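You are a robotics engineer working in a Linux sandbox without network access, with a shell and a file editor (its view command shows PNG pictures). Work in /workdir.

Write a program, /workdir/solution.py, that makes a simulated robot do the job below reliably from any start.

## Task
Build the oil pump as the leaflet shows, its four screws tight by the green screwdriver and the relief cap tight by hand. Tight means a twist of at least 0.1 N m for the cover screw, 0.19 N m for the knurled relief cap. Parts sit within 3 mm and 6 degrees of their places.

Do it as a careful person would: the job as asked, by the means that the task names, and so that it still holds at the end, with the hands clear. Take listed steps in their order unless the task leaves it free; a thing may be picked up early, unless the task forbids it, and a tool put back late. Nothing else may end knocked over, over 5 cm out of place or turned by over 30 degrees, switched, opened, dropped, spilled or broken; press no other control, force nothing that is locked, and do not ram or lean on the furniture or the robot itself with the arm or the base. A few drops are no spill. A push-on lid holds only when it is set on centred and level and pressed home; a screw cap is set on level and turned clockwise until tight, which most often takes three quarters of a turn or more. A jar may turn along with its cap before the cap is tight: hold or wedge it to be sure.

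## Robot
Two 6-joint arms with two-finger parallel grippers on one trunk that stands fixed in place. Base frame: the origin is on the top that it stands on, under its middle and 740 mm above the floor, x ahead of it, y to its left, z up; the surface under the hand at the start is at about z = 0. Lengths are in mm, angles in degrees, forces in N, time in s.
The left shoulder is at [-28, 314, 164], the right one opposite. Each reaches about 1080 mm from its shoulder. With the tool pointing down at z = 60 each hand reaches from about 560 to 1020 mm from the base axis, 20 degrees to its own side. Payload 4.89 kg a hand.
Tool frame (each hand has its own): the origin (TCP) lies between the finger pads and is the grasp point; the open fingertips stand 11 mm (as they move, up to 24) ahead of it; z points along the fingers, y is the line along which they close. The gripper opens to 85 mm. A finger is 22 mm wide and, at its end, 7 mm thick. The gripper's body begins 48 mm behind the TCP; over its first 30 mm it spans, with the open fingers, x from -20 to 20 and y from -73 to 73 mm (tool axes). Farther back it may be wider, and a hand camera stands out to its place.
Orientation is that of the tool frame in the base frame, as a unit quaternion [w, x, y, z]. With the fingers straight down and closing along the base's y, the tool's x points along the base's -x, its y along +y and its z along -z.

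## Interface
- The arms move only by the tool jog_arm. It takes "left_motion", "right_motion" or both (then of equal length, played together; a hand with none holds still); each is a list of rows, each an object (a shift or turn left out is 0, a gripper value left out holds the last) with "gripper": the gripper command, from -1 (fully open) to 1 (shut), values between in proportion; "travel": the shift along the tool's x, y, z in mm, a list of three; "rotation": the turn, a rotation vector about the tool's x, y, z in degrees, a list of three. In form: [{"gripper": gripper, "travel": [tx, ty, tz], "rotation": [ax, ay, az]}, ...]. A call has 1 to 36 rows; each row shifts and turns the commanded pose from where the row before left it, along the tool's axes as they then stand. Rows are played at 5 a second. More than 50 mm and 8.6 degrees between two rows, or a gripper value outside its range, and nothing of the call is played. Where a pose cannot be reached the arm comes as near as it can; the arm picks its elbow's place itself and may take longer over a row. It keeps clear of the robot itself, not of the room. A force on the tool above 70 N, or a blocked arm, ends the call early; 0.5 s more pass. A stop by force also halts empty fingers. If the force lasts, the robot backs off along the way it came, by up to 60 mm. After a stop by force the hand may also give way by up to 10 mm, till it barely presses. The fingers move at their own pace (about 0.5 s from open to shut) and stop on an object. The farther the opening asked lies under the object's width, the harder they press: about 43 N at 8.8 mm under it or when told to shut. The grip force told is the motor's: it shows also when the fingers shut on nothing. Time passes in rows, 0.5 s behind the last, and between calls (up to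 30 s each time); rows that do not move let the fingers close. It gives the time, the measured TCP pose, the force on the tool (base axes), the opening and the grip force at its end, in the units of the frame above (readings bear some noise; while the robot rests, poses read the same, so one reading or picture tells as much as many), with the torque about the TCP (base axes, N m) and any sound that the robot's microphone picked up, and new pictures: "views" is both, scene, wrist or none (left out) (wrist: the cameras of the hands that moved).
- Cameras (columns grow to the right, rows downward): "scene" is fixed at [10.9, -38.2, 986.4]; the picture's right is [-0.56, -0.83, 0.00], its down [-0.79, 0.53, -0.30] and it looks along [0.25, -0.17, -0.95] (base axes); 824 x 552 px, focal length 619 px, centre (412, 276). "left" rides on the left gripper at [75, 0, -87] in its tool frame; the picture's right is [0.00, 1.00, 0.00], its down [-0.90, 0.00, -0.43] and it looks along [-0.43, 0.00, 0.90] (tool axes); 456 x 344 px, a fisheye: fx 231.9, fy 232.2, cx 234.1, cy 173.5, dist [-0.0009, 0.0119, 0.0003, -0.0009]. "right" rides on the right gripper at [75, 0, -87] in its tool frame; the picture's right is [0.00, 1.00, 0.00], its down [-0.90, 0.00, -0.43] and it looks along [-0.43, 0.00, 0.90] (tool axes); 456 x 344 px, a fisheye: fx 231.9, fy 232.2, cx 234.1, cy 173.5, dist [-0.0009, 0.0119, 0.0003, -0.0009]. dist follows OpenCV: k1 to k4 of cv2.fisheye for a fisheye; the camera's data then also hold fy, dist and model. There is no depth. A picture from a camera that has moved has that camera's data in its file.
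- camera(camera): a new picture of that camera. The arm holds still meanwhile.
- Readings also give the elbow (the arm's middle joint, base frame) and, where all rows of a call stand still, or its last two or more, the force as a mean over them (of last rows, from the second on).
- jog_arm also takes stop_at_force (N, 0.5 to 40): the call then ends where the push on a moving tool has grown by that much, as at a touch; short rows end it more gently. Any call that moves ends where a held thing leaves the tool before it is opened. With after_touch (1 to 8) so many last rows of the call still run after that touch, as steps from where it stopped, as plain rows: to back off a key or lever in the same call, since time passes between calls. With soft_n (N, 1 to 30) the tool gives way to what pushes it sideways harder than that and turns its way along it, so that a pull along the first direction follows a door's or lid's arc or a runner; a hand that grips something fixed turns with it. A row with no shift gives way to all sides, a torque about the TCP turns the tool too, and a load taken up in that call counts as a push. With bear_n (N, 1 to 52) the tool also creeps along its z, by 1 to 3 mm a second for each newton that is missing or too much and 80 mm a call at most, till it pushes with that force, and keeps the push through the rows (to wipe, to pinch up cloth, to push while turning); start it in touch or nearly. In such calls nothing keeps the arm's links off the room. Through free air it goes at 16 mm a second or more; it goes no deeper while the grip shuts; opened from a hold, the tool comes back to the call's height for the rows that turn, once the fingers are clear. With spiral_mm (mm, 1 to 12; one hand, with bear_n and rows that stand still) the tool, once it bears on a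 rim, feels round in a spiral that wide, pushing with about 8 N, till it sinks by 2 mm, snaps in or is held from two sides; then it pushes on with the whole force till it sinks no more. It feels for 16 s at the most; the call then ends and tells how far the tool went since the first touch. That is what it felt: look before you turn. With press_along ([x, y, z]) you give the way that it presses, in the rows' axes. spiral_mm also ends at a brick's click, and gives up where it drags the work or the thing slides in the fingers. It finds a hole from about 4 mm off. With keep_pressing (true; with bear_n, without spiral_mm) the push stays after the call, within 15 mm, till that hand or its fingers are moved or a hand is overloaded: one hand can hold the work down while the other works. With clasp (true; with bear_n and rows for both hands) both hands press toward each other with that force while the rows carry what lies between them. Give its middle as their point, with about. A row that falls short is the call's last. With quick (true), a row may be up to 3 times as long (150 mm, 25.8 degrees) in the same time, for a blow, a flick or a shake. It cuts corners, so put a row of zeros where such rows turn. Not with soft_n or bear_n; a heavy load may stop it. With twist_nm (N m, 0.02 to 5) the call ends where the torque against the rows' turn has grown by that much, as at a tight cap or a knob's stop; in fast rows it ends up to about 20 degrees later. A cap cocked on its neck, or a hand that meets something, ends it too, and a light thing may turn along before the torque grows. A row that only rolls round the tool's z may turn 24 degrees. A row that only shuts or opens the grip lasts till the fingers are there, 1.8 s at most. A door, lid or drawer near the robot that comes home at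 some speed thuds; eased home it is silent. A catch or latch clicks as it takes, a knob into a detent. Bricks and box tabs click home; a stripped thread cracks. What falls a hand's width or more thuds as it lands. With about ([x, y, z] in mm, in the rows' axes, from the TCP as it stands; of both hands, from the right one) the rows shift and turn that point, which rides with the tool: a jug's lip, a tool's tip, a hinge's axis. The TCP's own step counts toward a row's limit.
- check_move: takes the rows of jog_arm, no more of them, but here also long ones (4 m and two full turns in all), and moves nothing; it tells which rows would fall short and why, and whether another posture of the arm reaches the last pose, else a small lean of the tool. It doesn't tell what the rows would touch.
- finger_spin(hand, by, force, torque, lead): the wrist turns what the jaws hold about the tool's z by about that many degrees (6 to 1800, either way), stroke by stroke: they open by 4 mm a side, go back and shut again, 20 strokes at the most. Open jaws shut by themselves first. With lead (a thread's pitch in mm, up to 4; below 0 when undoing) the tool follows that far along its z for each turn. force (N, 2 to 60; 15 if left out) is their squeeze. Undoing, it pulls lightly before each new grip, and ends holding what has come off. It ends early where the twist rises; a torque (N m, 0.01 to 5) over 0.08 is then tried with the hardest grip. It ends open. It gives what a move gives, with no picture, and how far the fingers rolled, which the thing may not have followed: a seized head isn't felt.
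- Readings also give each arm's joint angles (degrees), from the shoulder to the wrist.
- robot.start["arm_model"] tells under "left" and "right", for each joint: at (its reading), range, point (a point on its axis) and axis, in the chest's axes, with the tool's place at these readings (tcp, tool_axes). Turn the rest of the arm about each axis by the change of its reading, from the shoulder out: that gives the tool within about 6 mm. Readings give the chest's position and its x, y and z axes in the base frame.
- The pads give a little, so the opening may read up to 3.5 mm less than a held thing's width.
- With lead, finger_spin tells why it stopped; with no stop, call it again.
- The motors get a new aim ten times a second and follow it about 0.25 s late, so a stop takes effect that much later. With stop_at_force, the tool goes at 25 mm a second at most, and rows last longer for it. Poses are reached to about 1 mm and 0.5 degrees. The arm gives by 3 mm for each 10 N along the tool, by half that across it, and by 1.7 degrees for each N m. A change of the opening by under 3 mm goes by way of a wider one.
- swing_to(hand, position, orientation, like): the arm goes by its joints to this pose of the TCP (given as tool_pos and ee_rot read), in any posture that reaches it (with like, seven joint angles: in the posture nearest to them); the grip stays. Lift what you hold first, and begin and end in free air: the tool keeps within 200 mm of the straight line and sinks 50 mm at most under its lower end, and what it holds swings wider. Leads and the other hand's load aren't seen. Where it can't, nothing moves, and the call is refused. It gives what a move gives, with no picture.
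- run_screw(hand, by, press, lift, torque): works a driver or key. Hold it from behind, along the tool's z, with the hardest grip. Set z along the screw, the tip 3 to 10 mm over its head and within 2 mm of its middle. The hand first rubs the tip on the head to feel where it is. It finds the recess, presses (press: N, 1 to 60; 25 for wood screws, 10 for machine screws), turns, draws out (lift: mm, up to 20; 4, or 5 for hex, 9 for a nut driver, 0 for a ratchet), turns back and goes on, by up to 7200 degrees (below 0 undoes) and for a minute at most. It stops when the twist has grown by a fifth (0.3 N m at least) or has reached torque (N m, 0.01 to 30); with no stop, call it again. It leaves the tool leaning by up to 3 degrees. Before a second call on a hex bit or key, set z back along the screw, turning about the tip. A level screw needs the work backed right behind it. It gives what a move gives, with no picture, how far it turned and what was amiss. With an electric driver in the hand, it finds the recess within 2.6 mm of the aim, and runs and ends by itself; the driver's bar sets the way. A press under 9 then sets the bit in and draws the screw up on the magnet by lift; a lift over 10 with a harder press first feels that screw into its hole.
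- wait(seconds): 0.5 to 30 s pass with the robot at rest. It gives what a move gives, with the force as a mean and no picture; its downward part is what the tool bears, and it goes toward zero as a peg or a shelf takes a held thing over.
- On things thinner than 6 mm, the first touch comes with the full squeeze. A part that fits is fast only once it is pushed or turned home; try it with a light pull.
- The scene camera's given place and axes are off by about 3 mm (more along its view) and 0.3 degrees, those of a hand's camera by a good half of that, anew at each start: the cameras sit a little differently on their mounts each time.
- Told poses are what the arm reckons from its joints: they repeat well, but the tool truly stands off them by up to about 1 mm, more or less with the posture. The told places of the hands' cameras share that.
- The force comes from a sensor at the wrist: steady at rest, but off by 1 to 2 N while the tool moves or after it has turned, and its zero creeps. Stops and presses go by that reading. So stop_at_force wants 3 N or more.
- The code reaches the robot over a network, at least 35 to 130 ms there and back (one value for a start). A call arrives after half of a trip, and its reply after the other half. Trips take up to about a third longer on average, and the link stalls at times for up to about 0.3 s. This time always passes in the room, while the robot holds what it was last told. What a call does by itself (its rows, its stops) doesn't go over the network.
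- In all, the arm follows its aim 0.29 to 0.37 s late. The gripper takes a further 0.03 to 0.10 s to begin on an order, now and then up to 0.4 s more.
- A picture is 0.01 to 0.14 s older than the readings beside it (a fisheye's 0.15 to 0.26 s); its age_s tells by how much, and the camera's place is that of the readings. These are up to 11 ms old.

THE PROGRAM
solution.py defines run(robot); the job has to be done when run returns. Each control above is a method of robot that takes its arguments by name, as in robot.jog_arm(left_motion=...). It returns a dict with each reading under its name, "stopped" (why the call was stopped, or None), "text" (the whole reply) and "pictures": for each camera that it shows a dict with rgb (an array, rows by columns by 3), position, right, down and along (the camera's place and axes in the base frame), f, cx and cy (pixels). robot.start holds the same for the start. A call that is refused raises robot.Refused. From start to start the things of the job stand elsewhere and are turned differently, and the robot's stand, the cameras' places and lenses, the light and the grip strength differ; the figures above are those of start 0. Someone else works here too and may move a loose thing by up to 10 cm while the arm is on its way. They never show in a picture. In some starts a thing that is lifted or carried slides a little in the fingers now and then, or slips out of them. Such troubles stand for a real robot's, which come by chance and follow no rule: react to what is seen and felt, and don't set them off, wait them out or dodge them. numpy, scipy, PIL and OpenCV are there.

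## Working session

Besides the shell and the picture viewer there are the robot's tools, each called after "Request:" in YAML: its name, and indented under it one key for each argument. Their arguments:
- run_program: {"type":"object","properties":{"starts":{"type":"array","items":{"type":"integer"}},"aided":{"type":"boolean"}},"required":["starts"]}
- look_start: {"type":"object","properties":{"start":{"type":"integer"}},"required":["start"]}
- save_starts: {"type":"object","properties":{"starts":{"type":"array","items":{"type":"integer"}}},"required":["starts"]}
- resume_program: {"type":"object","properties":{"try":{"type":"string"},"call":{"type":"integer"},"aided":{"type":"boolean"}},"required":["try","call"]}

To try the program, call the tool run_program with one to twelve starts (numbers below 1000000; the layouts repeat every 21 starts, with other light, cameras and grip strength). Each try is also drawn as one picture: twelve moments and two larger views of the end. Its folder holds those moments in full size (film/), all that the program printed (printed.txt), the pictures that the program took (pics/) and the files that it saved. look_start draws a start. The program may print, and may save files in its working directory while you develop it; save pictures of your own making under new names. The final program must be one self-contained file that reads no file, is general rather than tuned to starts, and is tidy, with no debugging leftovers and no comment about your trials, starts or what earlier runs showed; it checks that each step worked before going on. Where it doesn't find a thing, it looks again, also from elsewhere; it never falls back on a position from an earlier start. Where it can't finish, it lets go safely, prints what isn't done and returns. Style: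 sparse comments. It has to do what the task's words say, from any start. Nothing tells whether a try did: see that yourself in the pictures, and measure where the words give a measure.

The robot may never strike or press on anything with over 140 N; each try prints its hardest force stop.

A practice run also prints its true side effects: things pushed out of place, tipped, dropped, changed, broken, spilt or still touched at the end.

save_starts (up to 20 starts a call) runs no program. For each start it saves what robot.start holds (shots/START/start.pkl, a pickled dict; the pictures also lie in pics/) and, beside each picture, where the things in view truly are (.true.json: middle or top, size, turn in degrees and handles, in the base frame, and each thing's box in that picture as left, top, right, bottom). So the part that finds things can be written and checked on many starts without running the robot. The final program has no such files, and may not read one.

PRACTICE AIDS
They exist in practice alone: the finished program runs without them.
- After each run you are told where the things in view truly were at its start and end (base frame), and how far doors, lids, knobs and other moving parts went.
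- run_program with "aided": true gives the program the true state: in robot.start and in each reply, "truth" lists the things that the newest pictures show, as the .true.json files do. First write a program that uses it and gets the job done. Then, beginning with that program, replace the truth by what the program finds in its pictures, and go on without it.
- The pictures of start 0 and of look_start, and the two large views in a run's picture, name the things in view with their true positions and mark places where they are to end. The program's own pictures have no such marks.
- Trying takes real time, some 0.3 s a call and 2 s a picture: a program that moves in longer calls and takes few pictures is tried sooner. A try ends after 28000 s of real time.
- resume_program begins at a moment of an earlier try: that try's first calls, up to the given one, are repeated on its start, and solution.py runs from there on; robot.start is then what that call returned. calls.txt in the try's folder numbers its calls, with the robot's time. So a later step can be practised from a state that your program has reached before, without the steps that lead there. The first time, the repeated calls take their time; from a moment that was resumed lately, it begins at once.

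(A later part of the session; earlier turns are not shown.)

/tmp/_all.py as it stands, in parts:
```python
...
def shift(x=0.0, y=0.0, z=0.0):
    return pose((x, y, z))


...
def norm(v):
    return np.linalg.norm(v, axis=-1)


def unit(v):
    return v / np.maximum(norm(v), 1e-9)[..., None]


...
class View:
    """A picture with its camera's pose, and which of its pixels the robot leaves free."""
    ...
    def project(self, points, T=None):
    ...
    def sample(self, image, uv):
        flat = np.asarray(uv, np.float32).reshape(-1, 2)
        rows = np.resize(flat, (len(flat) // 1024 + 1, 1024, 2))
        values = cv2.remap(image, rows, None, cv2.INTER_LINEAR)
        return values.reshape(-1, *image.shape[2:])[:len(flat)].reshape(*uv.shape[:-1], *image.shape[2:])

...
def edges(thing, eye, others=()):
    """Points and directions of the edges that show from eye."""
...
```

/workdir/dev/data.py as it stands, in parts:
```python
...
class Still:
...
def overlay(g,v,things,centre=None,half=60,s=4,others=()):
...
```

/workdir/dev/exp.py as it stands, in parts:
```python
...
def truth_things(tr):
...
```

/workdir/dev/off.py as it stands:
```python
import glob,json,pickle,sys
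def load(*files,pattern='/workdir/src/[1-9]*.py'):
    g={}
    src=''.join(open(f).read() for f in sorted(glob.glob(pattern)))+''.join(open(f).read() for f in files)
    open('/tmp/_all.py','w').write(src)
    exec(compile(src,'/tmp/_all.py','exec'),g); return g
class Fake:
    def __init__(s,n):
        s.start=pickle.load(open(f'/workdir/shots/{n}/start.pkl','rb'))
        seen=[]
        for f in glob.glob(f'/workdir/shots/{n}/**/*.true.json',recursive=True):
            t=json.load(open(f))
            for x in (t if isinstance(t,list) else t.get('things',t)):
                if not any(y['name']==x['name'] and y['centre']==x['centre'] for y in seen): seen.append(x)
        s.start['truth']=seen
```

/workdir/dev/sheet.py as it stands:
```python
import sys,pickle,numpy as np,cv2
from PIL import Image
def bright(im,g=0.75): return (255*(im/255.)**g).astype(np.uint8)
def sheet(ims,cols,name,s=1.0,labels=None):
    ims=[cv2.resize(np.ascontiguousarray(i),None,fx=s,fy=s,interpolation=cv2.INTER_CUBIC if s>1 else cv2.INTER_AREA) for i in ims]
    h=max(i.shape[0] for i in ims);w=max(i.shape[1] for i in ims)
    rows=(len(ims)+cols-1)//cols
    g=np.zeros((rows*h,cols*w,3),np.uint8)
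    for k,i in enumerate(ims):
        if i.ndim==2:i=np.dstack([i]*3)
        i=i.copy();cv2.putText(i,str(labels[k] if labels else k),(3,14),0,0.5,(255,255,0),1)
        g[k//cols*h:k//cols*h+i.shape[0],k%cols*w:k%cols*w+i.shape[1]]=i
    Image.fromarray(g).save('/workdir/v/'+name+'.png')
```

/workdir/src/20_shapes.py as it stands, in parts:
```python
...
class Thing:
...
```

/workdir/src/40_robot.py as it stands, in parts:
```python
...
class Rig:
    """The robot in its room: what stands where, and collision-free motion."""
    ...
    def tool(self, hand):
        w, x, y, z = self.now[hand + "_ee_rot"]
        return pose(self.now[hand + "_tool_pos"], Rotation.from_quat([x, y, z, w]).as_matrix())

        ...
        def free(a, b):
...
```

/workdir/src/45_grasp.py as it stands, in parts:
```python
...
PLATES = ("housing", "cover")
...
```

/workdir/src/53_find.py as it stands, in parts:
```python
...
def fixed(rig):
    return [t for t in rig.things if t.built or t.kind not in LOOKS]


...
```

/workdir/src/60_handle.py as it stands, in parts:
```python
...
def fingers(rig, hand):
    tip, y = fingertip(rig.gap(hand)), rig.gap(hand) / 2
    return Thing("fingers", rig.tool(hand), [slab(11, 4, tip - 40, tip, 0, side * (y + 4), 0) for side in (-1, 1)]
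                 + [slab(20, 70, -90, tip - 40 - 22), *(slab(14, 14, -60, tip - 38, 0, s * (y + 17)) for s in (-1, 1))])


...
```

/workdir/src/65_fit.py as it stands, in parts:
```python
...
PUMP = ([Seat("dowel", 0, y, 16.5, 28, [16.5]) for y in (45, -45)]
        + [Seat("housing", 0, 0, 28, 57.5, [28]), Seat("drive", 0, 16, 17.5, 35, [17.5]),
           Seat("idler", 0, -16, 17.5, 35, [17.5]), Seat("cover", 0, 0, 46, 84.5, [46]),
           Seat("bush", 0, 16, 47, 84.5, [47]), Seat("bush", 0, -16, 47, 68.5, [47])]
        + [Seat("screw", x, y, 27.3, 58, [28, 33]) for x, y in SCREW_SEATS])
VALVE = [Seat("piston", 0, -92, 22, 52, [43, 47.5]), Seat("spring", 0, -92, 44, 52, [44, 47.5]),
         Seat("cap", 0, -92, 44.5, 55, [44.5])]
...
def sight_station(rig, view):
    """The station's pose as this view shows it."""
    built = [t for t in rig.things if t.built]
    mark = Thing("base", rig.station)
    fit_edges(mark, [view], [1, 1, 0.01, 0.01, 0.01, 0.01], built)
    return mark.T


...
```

```bash
cd /workdir && cut -c1-150 runs/026_start3/printed.txt | head -135
```

```text
[72 p10 c36] BALKED right [] [-11.9 -47.9 137.3  75.8 115.6  95.2] [ -4. -47. 138.  77. 117. 119.] [  42.5   27.9   91.2  109.1   61.6 -110.1]
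[225 p35 c121] survey [ 300.7 -187.5   -0.5] Counter() missing Counter() real 291
[225 p35 c121] TAKE dowel [ -39.9 -172.5   24.5] tilt 0 left cost 1.2 w8/24 pitch 0 to [ 0.  45.  16.5]
[274 p36 c129]   there True true-belief [-0.6  0.   0.9] tilt 0
[279 p36 c132]   gap 8.2 off [0.4 0.  0.6]
[285 p37 c137]   hover gap 8.2 true-belief [ 0.4 -0.4  0.5] tilt 0 held [ 0.3 -0.  47.2]
[285 p37 c137]   station [-0.1 -0.1 -0. ]
[292 p37 c140]   sink [-0.2 44.4 27.3] ["stopped in row 7 (left hand): the force on the tool changed by as much as was asked; the commanded pose now l
[294 p37 c141]   bear (11,) {} [-0.4 44.9 21.6] []
[296 p37 c142]   sink [-0.6 44.7 18.4] []
[297 p37 c143]   bear (11,) {} [-0.4 44.9 16.1] []
[298 p37 c144]   sink [-0.4 44.9 16.1] []
[301 p37 c145]   bear (16,) {'rows': 7} [-0.4 44.8 16.1] []
[307 p38 c151] DONE dowel true-belief [-0.7 -0.5  0.5] tilt 0
[307 p38 c151] TAKE dowel [ -40.  -210.5   24.5] tilt 0 left cost 0.9 w8/24 pitch 0 to [  0.  -45.   16.5]
[313 p39 c156]   there True true-belief [-0.7 -0.1  0.9] tilt 0
[319 p39 c159]   gap 8.2 off [ 0.1  0.  -0.4]
[324 p40 c164]   hover gap 8.2 true-belief [-0.1 -0.3  0.8] tilt 0 held [ 0.  -0.  46.2]
[324 p40 c164]   station [-0.1  0.1 -0. ]
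[332 p40 c167]   sink [ -0.4 -45.2  26.5] ["stopped in row 7 (left hand): the force on the tool changed by as much as was asked; the commanded pose no
[334 p40 c168]   bear (11,) {} [ -0.  -45.1  15.5] []
[335 p40 c169]   sink [ -0.1 -45.1  15.6] ["stopped in row 2 (left hand): the force on the tool changed by as much as was asked; the commanded pose no
[337 p40 c170]   bear (16,) {'rows': 7} [ -0.  -45.2  15.4] []
[343 p41 c176] DONE dowel true-belief [-0.7  0.5  0.4] tilt 0
[343 p41 c176] TAKE housing [132.9 209.3   9.5] tilt 0 right cost 1.3 w58/74 pitch 0 to [ 0.  0. 28.]
[357 p42 c182]   there True true-belief [-0.8  0.2  0. ] tilt 0
[364 p42 c185]   gap 58.1 off [-0.1  0.   0.6]
[370 p43 c190]   hover gap 58.1 true-belief [-0.3 -0.1  0.9] tilt 0 held [-0.1 -0.3 24.3]
[370 p43 c190]   station [-0.1  0.6  0. ]
[381 p43 c193]   sink [-0.3  0.9 28.4] ["stopped in row 29 (right hand): the force on the tool changed by as much as was asked; the commanded pose now
[383 p43 c194]   bear (16,) {'rows': 7} [ 0.1  1.  27.5] []
[389 p44 c200] DONE housing true-belief [-0.7  0.5  0.5] tilt 0
[389 p44 c200] TAKE drive [-201.1  127.3   34. ] tilt 0 right cost 0.5 w12/28 pitch 0 to [-0.  16.  17.5]
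[395 p45 c205]   there True true-belief [-0.5 -1.   0.5] tilt 0
[401 p45 c208]   gap 11.7 off [-0.4  0.   0.3]
[407 p46 c213]   hover gap 11.7 true-belief [-0.3  0.2  0. ] tilt 0 held [-0.4 -0.  71. ]
[407 p46 c213]   station [0.2 0.4 0. ]
[416 p46 c216]   sink [-0.2 16.5 17.6] ["stopped in row 19 (right hand): the force on the tool changed by as much as was asked; the commanded pose now
[418 p46 c217]   bear (16,) {'rows': 7} [-0.2 16.6 17.5] []
[424 p47 c223] DONE drive true-belief [-0.7  0.5  0.5] tilt 0
[424 p47 c223] TAKE idler [ 83.  -83.5  25.9] tilt 0 right cost 0.5 w12/28 pitch 0 to [  0.  -16.   17.5]
[431 p48 c228]   there True true-belief [-0.5  0.1  0.5] tilt 0
[436 p48 c231]   gap 12.1 off [0.1 0.  0.5]
[442 p49 c236]   hover gap 12.1 true-belief [-0.3 -0.  -0.1] tilt 1 held [-0.2  0.  60.1]
[442 p49 c236]   station [0.4 0.3 0. ]
[451 p49 c239]   sink [  0.2 -15.3  17.3] ["stopped in row 19 (right hand): the force on the tool changed by as much as was asked; the commanded pose 
[453 p49 c240]   bear (16,) {'rows': 7} [ -0.  -15.3  17.2] []
[459 p50 c246] DONE idler true-belief [-0.7  0.5  0.4] tilt 0
[459 p50 c246] TAKE cover [153.8  34.9   6.5] tilt 0 right cost 1.3 w58/74 pitch 0 to [-0.  0. 46.]
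[466 p51 c251]   there True true-belief [-0.7 -0.3  0. ] tilt 0
[473 p51 c254]   gap 58.1 off [-0.2  0.   0.4]
[478 p52 c259]   hover gap 58.1 true-belief [-0.2  0.2 -3.6] tilt 0 held [ 0.7  0.  23.1]
[478 p52 c259]   station [-0.1  0.4  0. ]
[489 p52 c262]   sink [ 0.3  0.  50.8] ["stopped in row 34 (right hand): the force on the tool changed by as much as was asked; the commanded pose now
[491 p52 c263]   bear (11,) {} [ 0.7  0.2 50.4] []
[495 p52 c264]   bear (11,) {'twist': 1.2} [ 0.7  0.6 50. ] []
[512 p52 c265]   bear (11,) {'spiral_mm': 4} [-0.6 -2.  48.4] ['the right tool went since the first touch: [-0.8, -3.8, -1.6]']
[513 p52 c266]   sink [-0.8 -1.7 48.4] ["stopped in row 1 (right hand): the force on the tool changed by as much as was asked; the commanded pose now 
[515 p52 c267]   bear (11,) {} [-0.7 -1.6 48.2] []
[520 p52 c268]   bear (11,) {'twist': 1.2} [-0.2 -1.4 47.9] []
[537 p52 c269]   bear (11,) {'spiral_mm': 4} [-3.1  0.9 45.9] ['the right tool went since the first touch: [-2.7, 2.5, -1.9]']
[538 p52 c270]   sink [-3.2  0.7 45.9] []
[540 p52 c271]   bear (16,) {'rows': 7} [-3.1  0.7 45.8] []
[547 p53 c277] DONE cover true-belief [-2.7  0.5  0.5] tilt 0
[547 p53 c277] TAKE bush [-170.8  -10.3   10.4] tilt 0 left cost 1.4 w25/41 pitch 0 to [-0. 16. 47.]
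[562 p54 c283]   there True true-belief [-0.7 -0.2  0. ] tilt 0
[568 p54 c286]   gap 26.1 off [-0.5  0.  -0.2]
[573 p55 c291]   hover gap 26.1 true-belief [ 0.  -0.2 -0.5] tilt 0 held [-0.9  0.  37.5]
[573 p55 c291]   station [-0.4 -0.3 -0. ]
[583 p55 c294]   sink [-0.  15.9 58.6] ["stopped in row 28 (left hand): the force on the tool changed by as much as was asked; the commanded pose now 
[585 p55 c295]   bear (11,) {} [-0.  15.8 58.6] []
[589 p55 c296]   bear (11,) {'twist': 5} [ 0.  15.4 58.4] []
[594 p55 c297]   bear (11,) {'spiral_mm': 4} [-1.4 16.4 47.4] ['the left tool went since the first touch: [-1.0, 0.7, -11.0]', 'stopped in row 5 (left
[595 p55 c298]   sink [-1.4 16.4 47.4] []
[597 p55 c299]   bear (16,) {'rows': 7} [-1.4 16.3 47.4] []
[603 p56 c305] DONE bush true-belief [-1.7  0.5  0.5] tilt 0
[603 p56 c305] TAKE bush [-166.7  -66.4   10.4] tilt 0 left cost 1.2 w25/41 pitch 0 to [  0. -16.  47.]
[609 p57 c310]   there True true-belief [-0.7 -0.1  0. ] tilt 0
[616 p57 c313]   gap 25.4 off [-0.3  0.  -0.1]
[621 p58 c318]   hover gap 25.4 true-belief [0.2 0.4 0.5] tilt 0 held [-0.6  0.1 37.6]
[621 p58 c318]   station [-0.1 -0.2 -0. ]
[629 p58 c321]   sink [  0.1 -16.3  58.3] ["stopped in row 16 (left hand): the force on the tool changed by as much as was asked; the commanded pose n
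[631 p58 c322]   bear (11,) {} [  0.1 -16.5  58.2] []
[635 p58 c323]   bear (11,) {'twist': 5} [ -0.1 -17.1  57.3] []
[640 p58 c324]   bear (11,) {'spiral_mm': 4} [ -1.  -16.4  46.5] ['the left tool went since the first touch: [-0.7, 0.2, -11.0]', 'stopped in row 5 (l
[641 p58 c325]   sink [ -1.  -16.4  46.5] []
[643 p58 c326]   bear (16,) {'rows': 7} [ -1.  -16.4  46.5] []
[650 p59 c332] DONE bush true-belief [-1.7 -0.5  0.4] tilt 0
[650 p59 c332] TAKE screw [-107.8  -32.9   20.4] tilt 0 left cost 1.1 w11/27 pitch 0 to [20. 43. 28.]
[661 p60 c337]   there True true-belief [-1.  -0.7 -0. ] tilt 0
[666 p60 c340]   gap 10.9 off [-0.2  0.  -0.6]
[673 p61 c346]   hover gap 10.9 true-belief [ 0.  -0.7 -0.3] tilt 1 held [ 0.1 -0.  56. ]
[673 p61 c346]   station [-0. -0. -0.]
[684 p61 c349]   sink [19.4 42.8 27.7] ["stopped in row 30 (left hand): the force on the tool changed by as much as was asked; the commanded pose now 
[686 p61 c350]   bear (16,) {'rows': 7} [19.4 42.9 27.6] []
[693 p62 c356] DONE screw true-belief [-0.7  0.5  0.2] tilt 0
[693 p62 c356] TAKE screw [  88.  -157.6   20.4] tilt 0 right cost 1.2 w11/27 pitch 0 to [-20. -43.  28.]
[705 p63 c361]   there True true-belief [-0.6  0.3 -0. ] tilt 0
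[711 p63 c364]   gap 10.9 off [ 0.   0.  -0.4]
[721 p64 c370]   hover gap 10.9 true-belief [-0.6  0.1  1.4] tilt 1 held [-0.1  0.  56.2]
[721 p64 c370]   station [0.3 0.2 0. ]
[731 p64 c373]   sink [-20.1 -42.6  27.1] ["stopped in row 30 (right hand): the force on the tool changed by as much as was asked; the commanded pose 
[733 p64 c374]   bear (16,) {'rows': 7} [-20.1 -42.6  26.9] []
[739 p65 c380] DONE screw true-belief [-0.7  0.5  0.1] tilt 0
[739 p65 c380] TAKE screw [  68.6 -220.9   20.4] tilt 0 right cost 1.1 w11/27 pitch 0 to [-20.  43.  28.]
[748 p66 c385]   there True true-belief [-0.3 -0.5  0. ] tilt 0
[753 p66 c388]   gap 10.5 off [0.7 0.  0.3]
[762 p67 c394]   hover gap 10.5 true-belief [-0.  -0.3 -0.3] tilt 2 held [ 0.9 -0.  57. ]
[762 p67 c394]   station [ 0.1 -0.1  0. ]
[767 p67 c397]   sink [-19.5  43.3  58.4] ["stopped in row 4 (right hand): the force on the tool changed by as much as was asked; the commanded pose n
[769 p67 c398]   bear (11,) {} [-19.   43.1  58.3] []
[774 p67 c399]   bear (11,) {'twist': 5} [-18.9  43.3  58.2] []
[779 p67 c400]   bear (11,) {'spiral_mm': 4} [-20.6  43.6  27.5] ['the right tool went since the first touch: [-1.4, 0.2, -30.8]', 'stopped in row 5 (
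[780 p67 c401]   sink [-20.6  43.6  27.5] []
[783 p67 c402]   bear (16,) {'rows': 7} [-20.6  43.6  27.5] []
[789 p68 c408] DONE screw true-belief [-0.7  0.5  0.2] tilt 0
[789 p68 c408] TAKE screw [  82.2 -283.8   20.4] tilt 0 right cost 3.2 w11/27 pitch 11 to [ 20. -43.  33.]
[797 p69 c413]   there True true-belief [-0.7 -0.8  0. ] tilt 0
[802 p69 c416]   gap 10.9 off [ 0.3  0.  -0.2]
[809 p70 c421]   hover gap 10.9 true-belief [ 0.7 -0.8  0.1] tilt 2 held [-7.3  0.  55.7]
[809 p70 c421]   station [0.2 0.5 0. ]
[818 p70 c424]   sink [ 20.9 -42.1  33.9] []
[824 p71 c430] DONE screw true-belief [-0.7  0.5  0.1] tilt 0
[824 p71 c430] TAKE piston [  40.7 -346.9   11.4] tilt 0 right cost 4.5 w14/30 pitch 24 to [  0. -92.  43.]
[838 p72 c435]   there True true-belief [-0.2 -0.9  0. ] tilt 0
[844 p72 c438]   gap 14.0 off [-0.2  0.  -0.2]
[850 p73 c443]   hover gap 14.0 true-belief [ 0.1 -0.7  0.1] tilt 1 held [13.8 -0.  37.5]
[850 p73 c443]   station [-0.  0.  0.]
[857 p73 c446]   sink [ -0.7 -91.6  50.6] ["stopped in row 7 (right hand): the force on the tool changed by as much as was asked; the commanded pose n
[858 p73 c447]   bear (11,) {} [ -0.9 -91.8  42.8] []
[860 p73 c448]   sink [ -0.7 -91.8  45.1] []
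[861 p73 c449]   bear (11,) {} [ -0.6 -91.5  39.1] []
[864 p73 c450]   sink [ -0.8 -91.7  41.6] []
[869 p74 c456] DONE piston true-belief [-0.6  0.5  0.4] tilt 0
[869 p74 c456] TAKE spring [-103.   -77.4   13.4] tilt 0 left cost 1.1 w13/29 pitch 0 to [ -0. -92.  44.]
```

```bash
cd /workdir && cut -c1-150 runs/026_start8/printed.txt | head -70
```

```text
[159 p27 c91] BALKED right ['head pan, tilt: [-42.3, 59.6]'] [-103.6  -35.3  138.9   80.2  100.   -52.5] [-111.  -36.  139.   79.   99. -109.] [-10.  
[222 p39 c131] survey [ 299.9 -586.9    0.3] Counter({'dowel': 2}) missing Counter() real 296
[222 p39 c131] TAKE dowel [ -40.4 -173.    24.5] tilt 0 right cost 0.9 w8/24 pitch 0 to [ 0.  45.  16.5]
[260 p40 c136]   there True true-belief [ 0.7 -0.2  0.2] tilt 0
[266 p40 c139]   gap 8.0 off [0.5 0.  0.4]
[272 p41 c144]   hover gap 8.0 true-belief [ 0.5 -0.1 -0. ] tilt 0 held [ 0.5  0.  47.1]
[272 p41 c144]   station [-0.5 -0.   0. ]
[280 p41 c147]   sink [-0.4 44.5 15.8] ['head pan, tilt: [-42.3, 59.6]', "stopped in row 14 (right hand): the force on the tool changed by as much as 
[286 p42 c153] DONE dowel true-belief [ 0.  -1.1 -0.3] tilt 0
[286 p42 c153] TAKE dowel [ -40.1 -210.7   24.5] tilt 0 right cost 0.6 w8/24 pitch 0 to [  0.  -45.   16.5]
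[292 p43 c158]   there True true-belief [ 0.5 -0.5  0.2] tilt 0
[297 p43 c161]   gap 8.0 off [-0.1  0.  -0.2]
[303 p44 c166]   hover gap 8.0 true-belief [ 0.5 -0.2 -0.1] tilt 0 held [-0.   0.1 46.5]
[303 p44 c166]   station [-0.5 -0.1  0. ]
[312 p44 c169]   sink [  0.1 -45.3  16. ] ['head pan, tilt: [-42.3, 59.6]', "stopped in row 14 (right hand): the force on the tool changed by as much 
[318 p45 c175] DONE dowel true-belief [ 0.1 -1.1 -0.3] tilt 0
[318 p45 c175] TAKE housing [108.2 182.5   8.7] tilt 0 right cost 1.3 w58/74 pitch 0 to [ 0.  0. 28.]
[327 p46 c181]   there True true-belief [ 0.2 -0.9  0. ] tilt 0
[334 p46 c184]   gap 58.1 off [ 0.6  0.  -0.1]
[341 p47 c189]   hover gap 58.1 true-belief [0.5 0.7 0.7] tilt 0 held [ 0.  -0.4 23.4]
[341 p47 c189]   station [-0.5 -0.1  0. ]
[352 p47 c192]   sink [-0.3 -0.  27.5] ['head pan, tilt: [-42.3, 59.6]', "stopped in row 29 (right hand): the force on the tool changed by as much as 
[358 p48 c198] DONE housing true-belief [ 0.1 -0.1 -0.3] tilt 0
[358 p48 c198] TAKE drive [222.9 275.4  33.2] tilt 0 right cost 0.6 w12/28 pitch 0 to [ 0.  16.  17.5]
[366 p49 c203]   there True true-belief [ 0.7 -1.1  0.5] tilt 0
[372 p49 c206]   gap 11.9 off [ 0.1  0.  -0.1]
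[380 p50 c211]   hover gap 11.9 true-belief [ 0.1  0.2 -0.1] tilt 0 held [ 0.3 -0.  70.5]
[380 p50 c211]   station [-0.1  0.   0. ]
[390 p50 c214]   sink [-0.2 15.5 16.7] ['head pan, tilt: [-42.3, 59.6]', "stopped in row 19 (right hand): the force on the tool changed by as much as 
[396 p51 c220] DONE drive true-belief [ 0.1 -0.1 -0.3] tilt 0
[396 p51 c220] TAKE idler [  82.4 -103.1   18.3] tilt 90 right cost 17.8 w37/53 pitch 72 to [-130.  -120.    -0.3]
[404 p52 c225]   there True true-belief [ 1.4 -1.1  0.4] tilt 90
[410 p52 c228]   gap 38.1 off [-0.2  0.  -0.1]
[421 p53 c235]   hover gap 38.1 true-belief [ 0.4 -0.3 -1.3] tilt 1 held [-23.9  -0.1  26.7]
[428 p53 c237]   sink [-129.7 -119.6    1. ] ['head pan, tilt: [-42.3, 59.6]', "stopped in row 13 (right hand): the force on the tool changed by as mu
[433 p53 c241] TAKE idler [-129.6 -119.6   25.2] tilt 0 right cost 0.7 w12/28 pitch 0 to [  0.  -16.   17.5]
[441 p54 c247]   there True true-belief [0.9 0.1 0.5] tilt 0
[446 p54 c250]   gap 11.5 off [0. 0. 0.]
[452 p55 c255]   hover gap 11.5 true-belief [-0.2  0.1  0.1] tilt 0 held [ 0.3 -0.  59.7]
[452 p55 c255]   station [-0.6  0.1  0. ]
[459 p55 c258]   sink [ -0.9 -16.4  33.4] ['head pan, tilt: [-42.3, 59.6]', "stopped in row 8 (right hand): the force on the tool changed by as much a
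[461 p55 c259]   bear (11,) {} [ -0.1 -18.   32.3] ['head pan, tilt: [-42.3, 59.6]']
[465 p55 c260]   bear (11,) {'twist': 18} [  1.2 -18.6  28.7] ['head pan, tilt: [-42.3, 59.6]']
[467 p55 c261]   sink [  0.6 -18.5  28.6] ['head pan, tilt: [-42.3, 59.6]', "stopped in row 3 (right hand): the force on the tool changed by as much a
[468 p55 c262]   bear (11,) {} [  0.8 -18.   28.9] ['head pan, tilt: [-42.3, 59.6]']
[473 p55 c263]   bear (11,) {'twist': 18} [  1.6 -18.5  27.1] ['head pan, tilt: [-42.3, 59.6]']
[474 p55 c264]   sink [  0.9 -18.3  27.1] ['head pan, tilt: [-42.3, 59.6]', "stopped in row 4 (right hand): the force on the tool changed by as much a
[476 p55 c265]   bear (11,) {} [  0.9 -18.2  27.2] ['head pan, tilt: [-42.3, 59.6]']
[481 p55 c266]   bear (11,) {'twist': 18} [  2.2 -18.8  26.7] ['head pan, tilt: [-42.3, 59.6]']
[498 p55 c267]   bear (11,) {'spiral_mm': 4} [  0.9 -18.1  26. ] ['the right tool went since the first touch: [2.2, -1.9, -0.9]', 'head pan, tilt: [-4
[513 p55 c268]   bear (11,) {'spiral_mm': 6} [ -1.8 -12.7  13.2] ['the right tool went since the first touch: [-3.2, 5.1, -12.8]', 'head pan, tilt: [-
[514 p55 c269]   sink [ -1.5 -12.5  15.7] ['head pan, tilt: [-42.3, 59.6]']
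[519 p56 c275] DONE idler true-belief [ 0.1 -1.1 -0.3] tilt 0
[519 p56 c275] TAKE cover [112.4  43.5   5.7] tilt 0 right cost 1.5 w58/74 pitch 0 to [ 0.  0. 46.]
[525 p57 c280]   there True true-belief [ 0.6 -0.  -0. ] tilt 0
[532 p57 c283]   gap 58.1 off [-0.1  0.   0.2]
[538 p58 c289]   hover gap 58.1 true-belief [-0.1  0.   0.3] tilt 0 held [ 0.1 -0.3 22.7]
[538 p58 c289]   station [-0.3 -0.2  0. ]
[549 p58 c292]   sink [-0.3 -0.4 45.8] ['head pan, tilt: [-42.3, 59.6]', "stopped in row 36 (right hand): the force on the tool changed by as much as 
[555 p59 c298] DONE cover true-belief [ 0.1 -0.1 -0.3] tilt 0
[555 p59 c298] TAKE bush [145.1 311.3   9.7] tilt 0 right cost 1.1 w25/41 pitch 0 to [ 0. 16. 47.]
[564 p60 c304]   there True true-belief [ 0.4 -0.8  0. ] tilt 0
[570 p60 c307]   gap 25.9 off [ 0.2  0.  -0. ]
[577 p61 c312]   hover gap 25.9 true-belief [ 0.2 -0.9  0. ] tilt 0 held [-0.3 -0.1 37.6]
[577 p61 c312]   station [-0.4 -0.3 -0. ]
[588 p61 c315]   sink [-0.3 14.9 46.6] ['head pan, tilt: [-42.3, 59.6]', "stopped in row 36 (right hand): the force on the tool changed by as much as 
[593 p62 c321] DONE bush true-belief [ 0.1 -1.1 -0.3] tilt 0
[593 p62 c321] TAKE bush [-165.9  -45.5    9.7] tilt 0 right cost 4.3 w25/41 pitch 23 to [  0. -16.  47.]
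[602 p63 c327]   there True true-belief [-0.3 -0.8  0. ] tilt 0
[608 p63 c330]   gap 25.9 off [ 0.4  0.  -0.4]
```

```bash
cd /workdir && export OMP_NUM_THREADS=1 && cat > dev/lg.py <<'E'
import sys,time,pickle,glob;sys.path.insert(0,'/workdir/dev')
from data import *
g=load('/workdir/dev/exp.py');globals().update(g);np.set_printoptions(precision=1,suppress=True,linewidth=200)
cv2.setNumThreads(1)
def log(run):
    out=[]
    with open(glob.glob(f'/workdir/runs/{run}*/log.pkl')[0],'rb') as f:
        while True:
            try: out.append(pickle.load(f))
            except EOFError: return out
def rig_of(l):
    r=Rig(Still(l['now']));r.station=l['station'];r.mount=l['mount'];r.things=[];r.opening=l['opening'];r.aim=l['aim']
    for k,T,b,q in l['things']:
        t=Thing(k,T);t.built=b;t.quality=q;t.found=0;r.things.append(t)
    r.load={h:x and (r.things[x[0]],x[1]) for h,x in l['load'].items()}
    return r
def view_of(l,r=None):
    r=r or rig_of(l);v=View(r,l['pic'],l['hand']);v.raw=l['pic']['rgb'];v.truth=l['truth'];v.tag=l['tag'];return v
def true_near(l,kind,p):
    c=[t for t in truth_things(l['truth'] or []) if t.kind==kind]
    return min(c,key=lambda t:norm(t.middle-p)) if c else None
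E
cat > /tmp/t7.py <<'E'
import sys;sys.path.insert(0,'/workdir/dev')
from lg import *
L=log('026_start3');ims=[];tags=[]
for i,l in enumerate(L):
    if l['tag']=='hover':
        r=rig_of(l);v=view_of(l,r);h=l['hand'];p,held=r.load[h];p.T=r.tool(h)@held
        ims.append(overlay(g,v,[p],half=75 if p.kind in PLATES else 50,s=2 if p.kind in PLATES else 3,others=[fingers(r,h)]));tags.append('%d %s'%(i,p.kind))
sheet(ims,5,'a',1,tags)
E
python3 /tmp/t7.py
```

```text
(no output)
```

View /workdir/v/a.png

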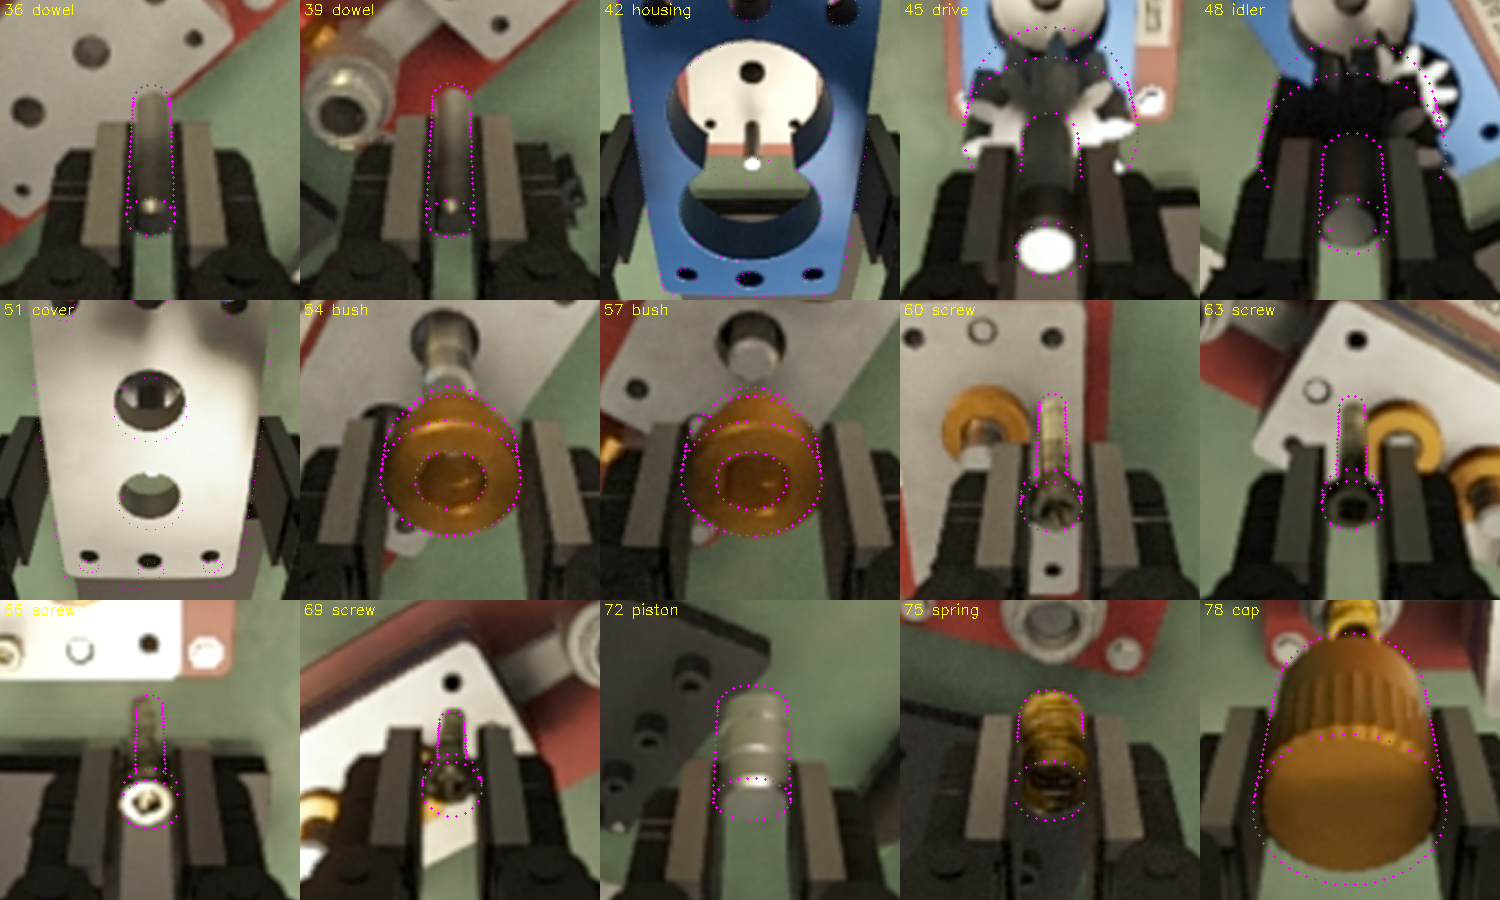

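```bash
cd /workdir && export OMP_NUM_THREADS=1 && cat > /tmp/t8.py <<'E'
import sys;sys.path.insert(0,'/workdir/dev')
from lg import *
def support(view,thing,others):
    points,directions=edges(thing,view.eye,others)
    if not len(points): return 0,0
    uv=view.project(points);along=view.project(points+0.1*directions)-uv
    normals=unit(along[:,::-1]*[1,-1])
    prof=view.sample(view.rgb,uv[:,None]+np.arange(-3.5,3.6,1)[:,None]*normals[:,None]).astype(np.float32)
    slope=norm(np.diff(prof,axis=1)/(prof.mean(1,keepdims=True)+25))
    w=np.minimum(norm(along)/.1,2)*view.sample(view.free.view(np.uint8),uv)
    s=slope[:,2:5]@[.25,.5,.25]/(slope.mean(1)+.04)
    return (s*w).sum()/(w.sum()+3),w.sum()
ims=[];tags=[]
for run in('026_start3','026_start8'):
  L=log(run);k=0;S=PUMP+VALVE
  for i,l in enumerate(L):
    if l['tag']=='install':
        r=rig_of(l);v=view_of(l,r);seat=S[k];k+=1
        T=sight_station(r,v)@shift(seat.x,seat.y,seat.z)
        oth=[t for t in fixed(r) if norm(t.T[:3,3]-T[:3,3])>3 or t.kind!=seat.kind]
        sc=[support(v,Thing(seat.kind,shift(z=d)@T),oth) for d in range(-3,13)]
        nx=S[min(k,14)];ab=support(v,Thing(nx.kind,r.station@shift(nx.x,nx.y,nx.z)),fixed(r))
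        print(i,'%-8s'%seat.kind,int(sc[3][1]),(np.array(sc)[:,0]*100).astype(int),'absent',nx.kind,int(ab[0]*100),int(ab[1]))
        if run=='026_start3': ims.append(overlay(g,v,[Thing(seat.kind,T)],half=75 if seat.kind in PLATES else 37,s=2 if seat.kind in PLATES else 4,others=oth));tags.append('%d %s'%(i,seat.kind))
sheet([im[:296,:296] for im in ims],5,'a',1,tags)
E
python3 /tmp/t8.py
```

```text
37 dowel    43 [92 97 96 90 83 75 73 73 73 68 63 60 59 62 79 76] absent dowel 0 0
40 dowel    43 [81 86 83 77 68 64 63 62 58 58 55 54 54 58 67 65] absent housing 54 404
43 housing  385 [106 121 129 129 118 102  87  76  70  69  69  64  57  53  54  58] absent drive 74 133
46 drive    111 [104 102  97 106 108 110 110 107 102  93  82  74  69  66  65  65] absent idler 95 126
49 idler    125 [ 98  97  92 106 104 102  99  94  87  80  74  74  74  76  73  69] absent cover 88 255
52 cover    323 [71 77 82 90 89 82 76 72 72 76 74 70 68 66 62 59] absent bush 45 116
55 bush     116 [ 91  94 106 107 100  94  84  76  69  65  63  64  68  72  75  73] absent bush 48 72
58 bush     138 [ 82  90 101  99  92  82  73  64  58  56  56  58  59  59  58  56] absent screw 71 46
61 screw    44 [71 68 64 62 58 56 54 53 53 53 52 52 52 51 49 48] absent screw 0 0
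64 screw    43 [89 92 91 87 81 72 68 64 65 64 62 58 56 53 51 52] absent screw 63 28
67 screw    43 [81 78 76 79 81 86 89 84 75 66 59 53 48 44 41 38] absent screw 77 46
70 screw    41 [86 87 87 84 87 89 84 77 75 74 71 68 66 65 64 60] absent piston 0 0
73 piston   0 [  0   0   0   0   0   0   0   0   0   0 140 115  81  67  76  94] absent spring 51 55
76 spring   47 [ 90  96 101 103  99  95  89  84  78  74  75  73  72  69  71  70] absent cap 80 113
79 cap      136 [111 107  97  87  80  76  74  72  70  67  64  61  58  54  52  51] absent cap 94 134
41 dowel    42 [85 86 83 75 72 71 74 76 71 66 62 61 65 68 78 75] absent dowel 42 40
44 dowel    42 [94 97 99 94 87 81 77 74 70 67 64 66 68 71 80 78] absent housing 36 369
47 housing  385 [119 128 128 117 100  85  74  67  63  63  62  61  60  58  58  58] absent drive 63 143
50 drive    112 [101 102  93  93  87  83  80  76  74  70  66  62  60  61  62  62] absent idler 62 72
55 idler    111 [144 150 145 123 120 117 114 107 100  91  84  80  78  75  73  72] absent cover 82 248
58 cover    318 [103 122 138 146 137 120 104  92  85  79  72  65  60  57  54  53] absent bush 45 132
61 bush     116 [ 92  92  99 108 115 116 108 102  92  84  76  72  67  64  63  62] absent bush 54 108
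```

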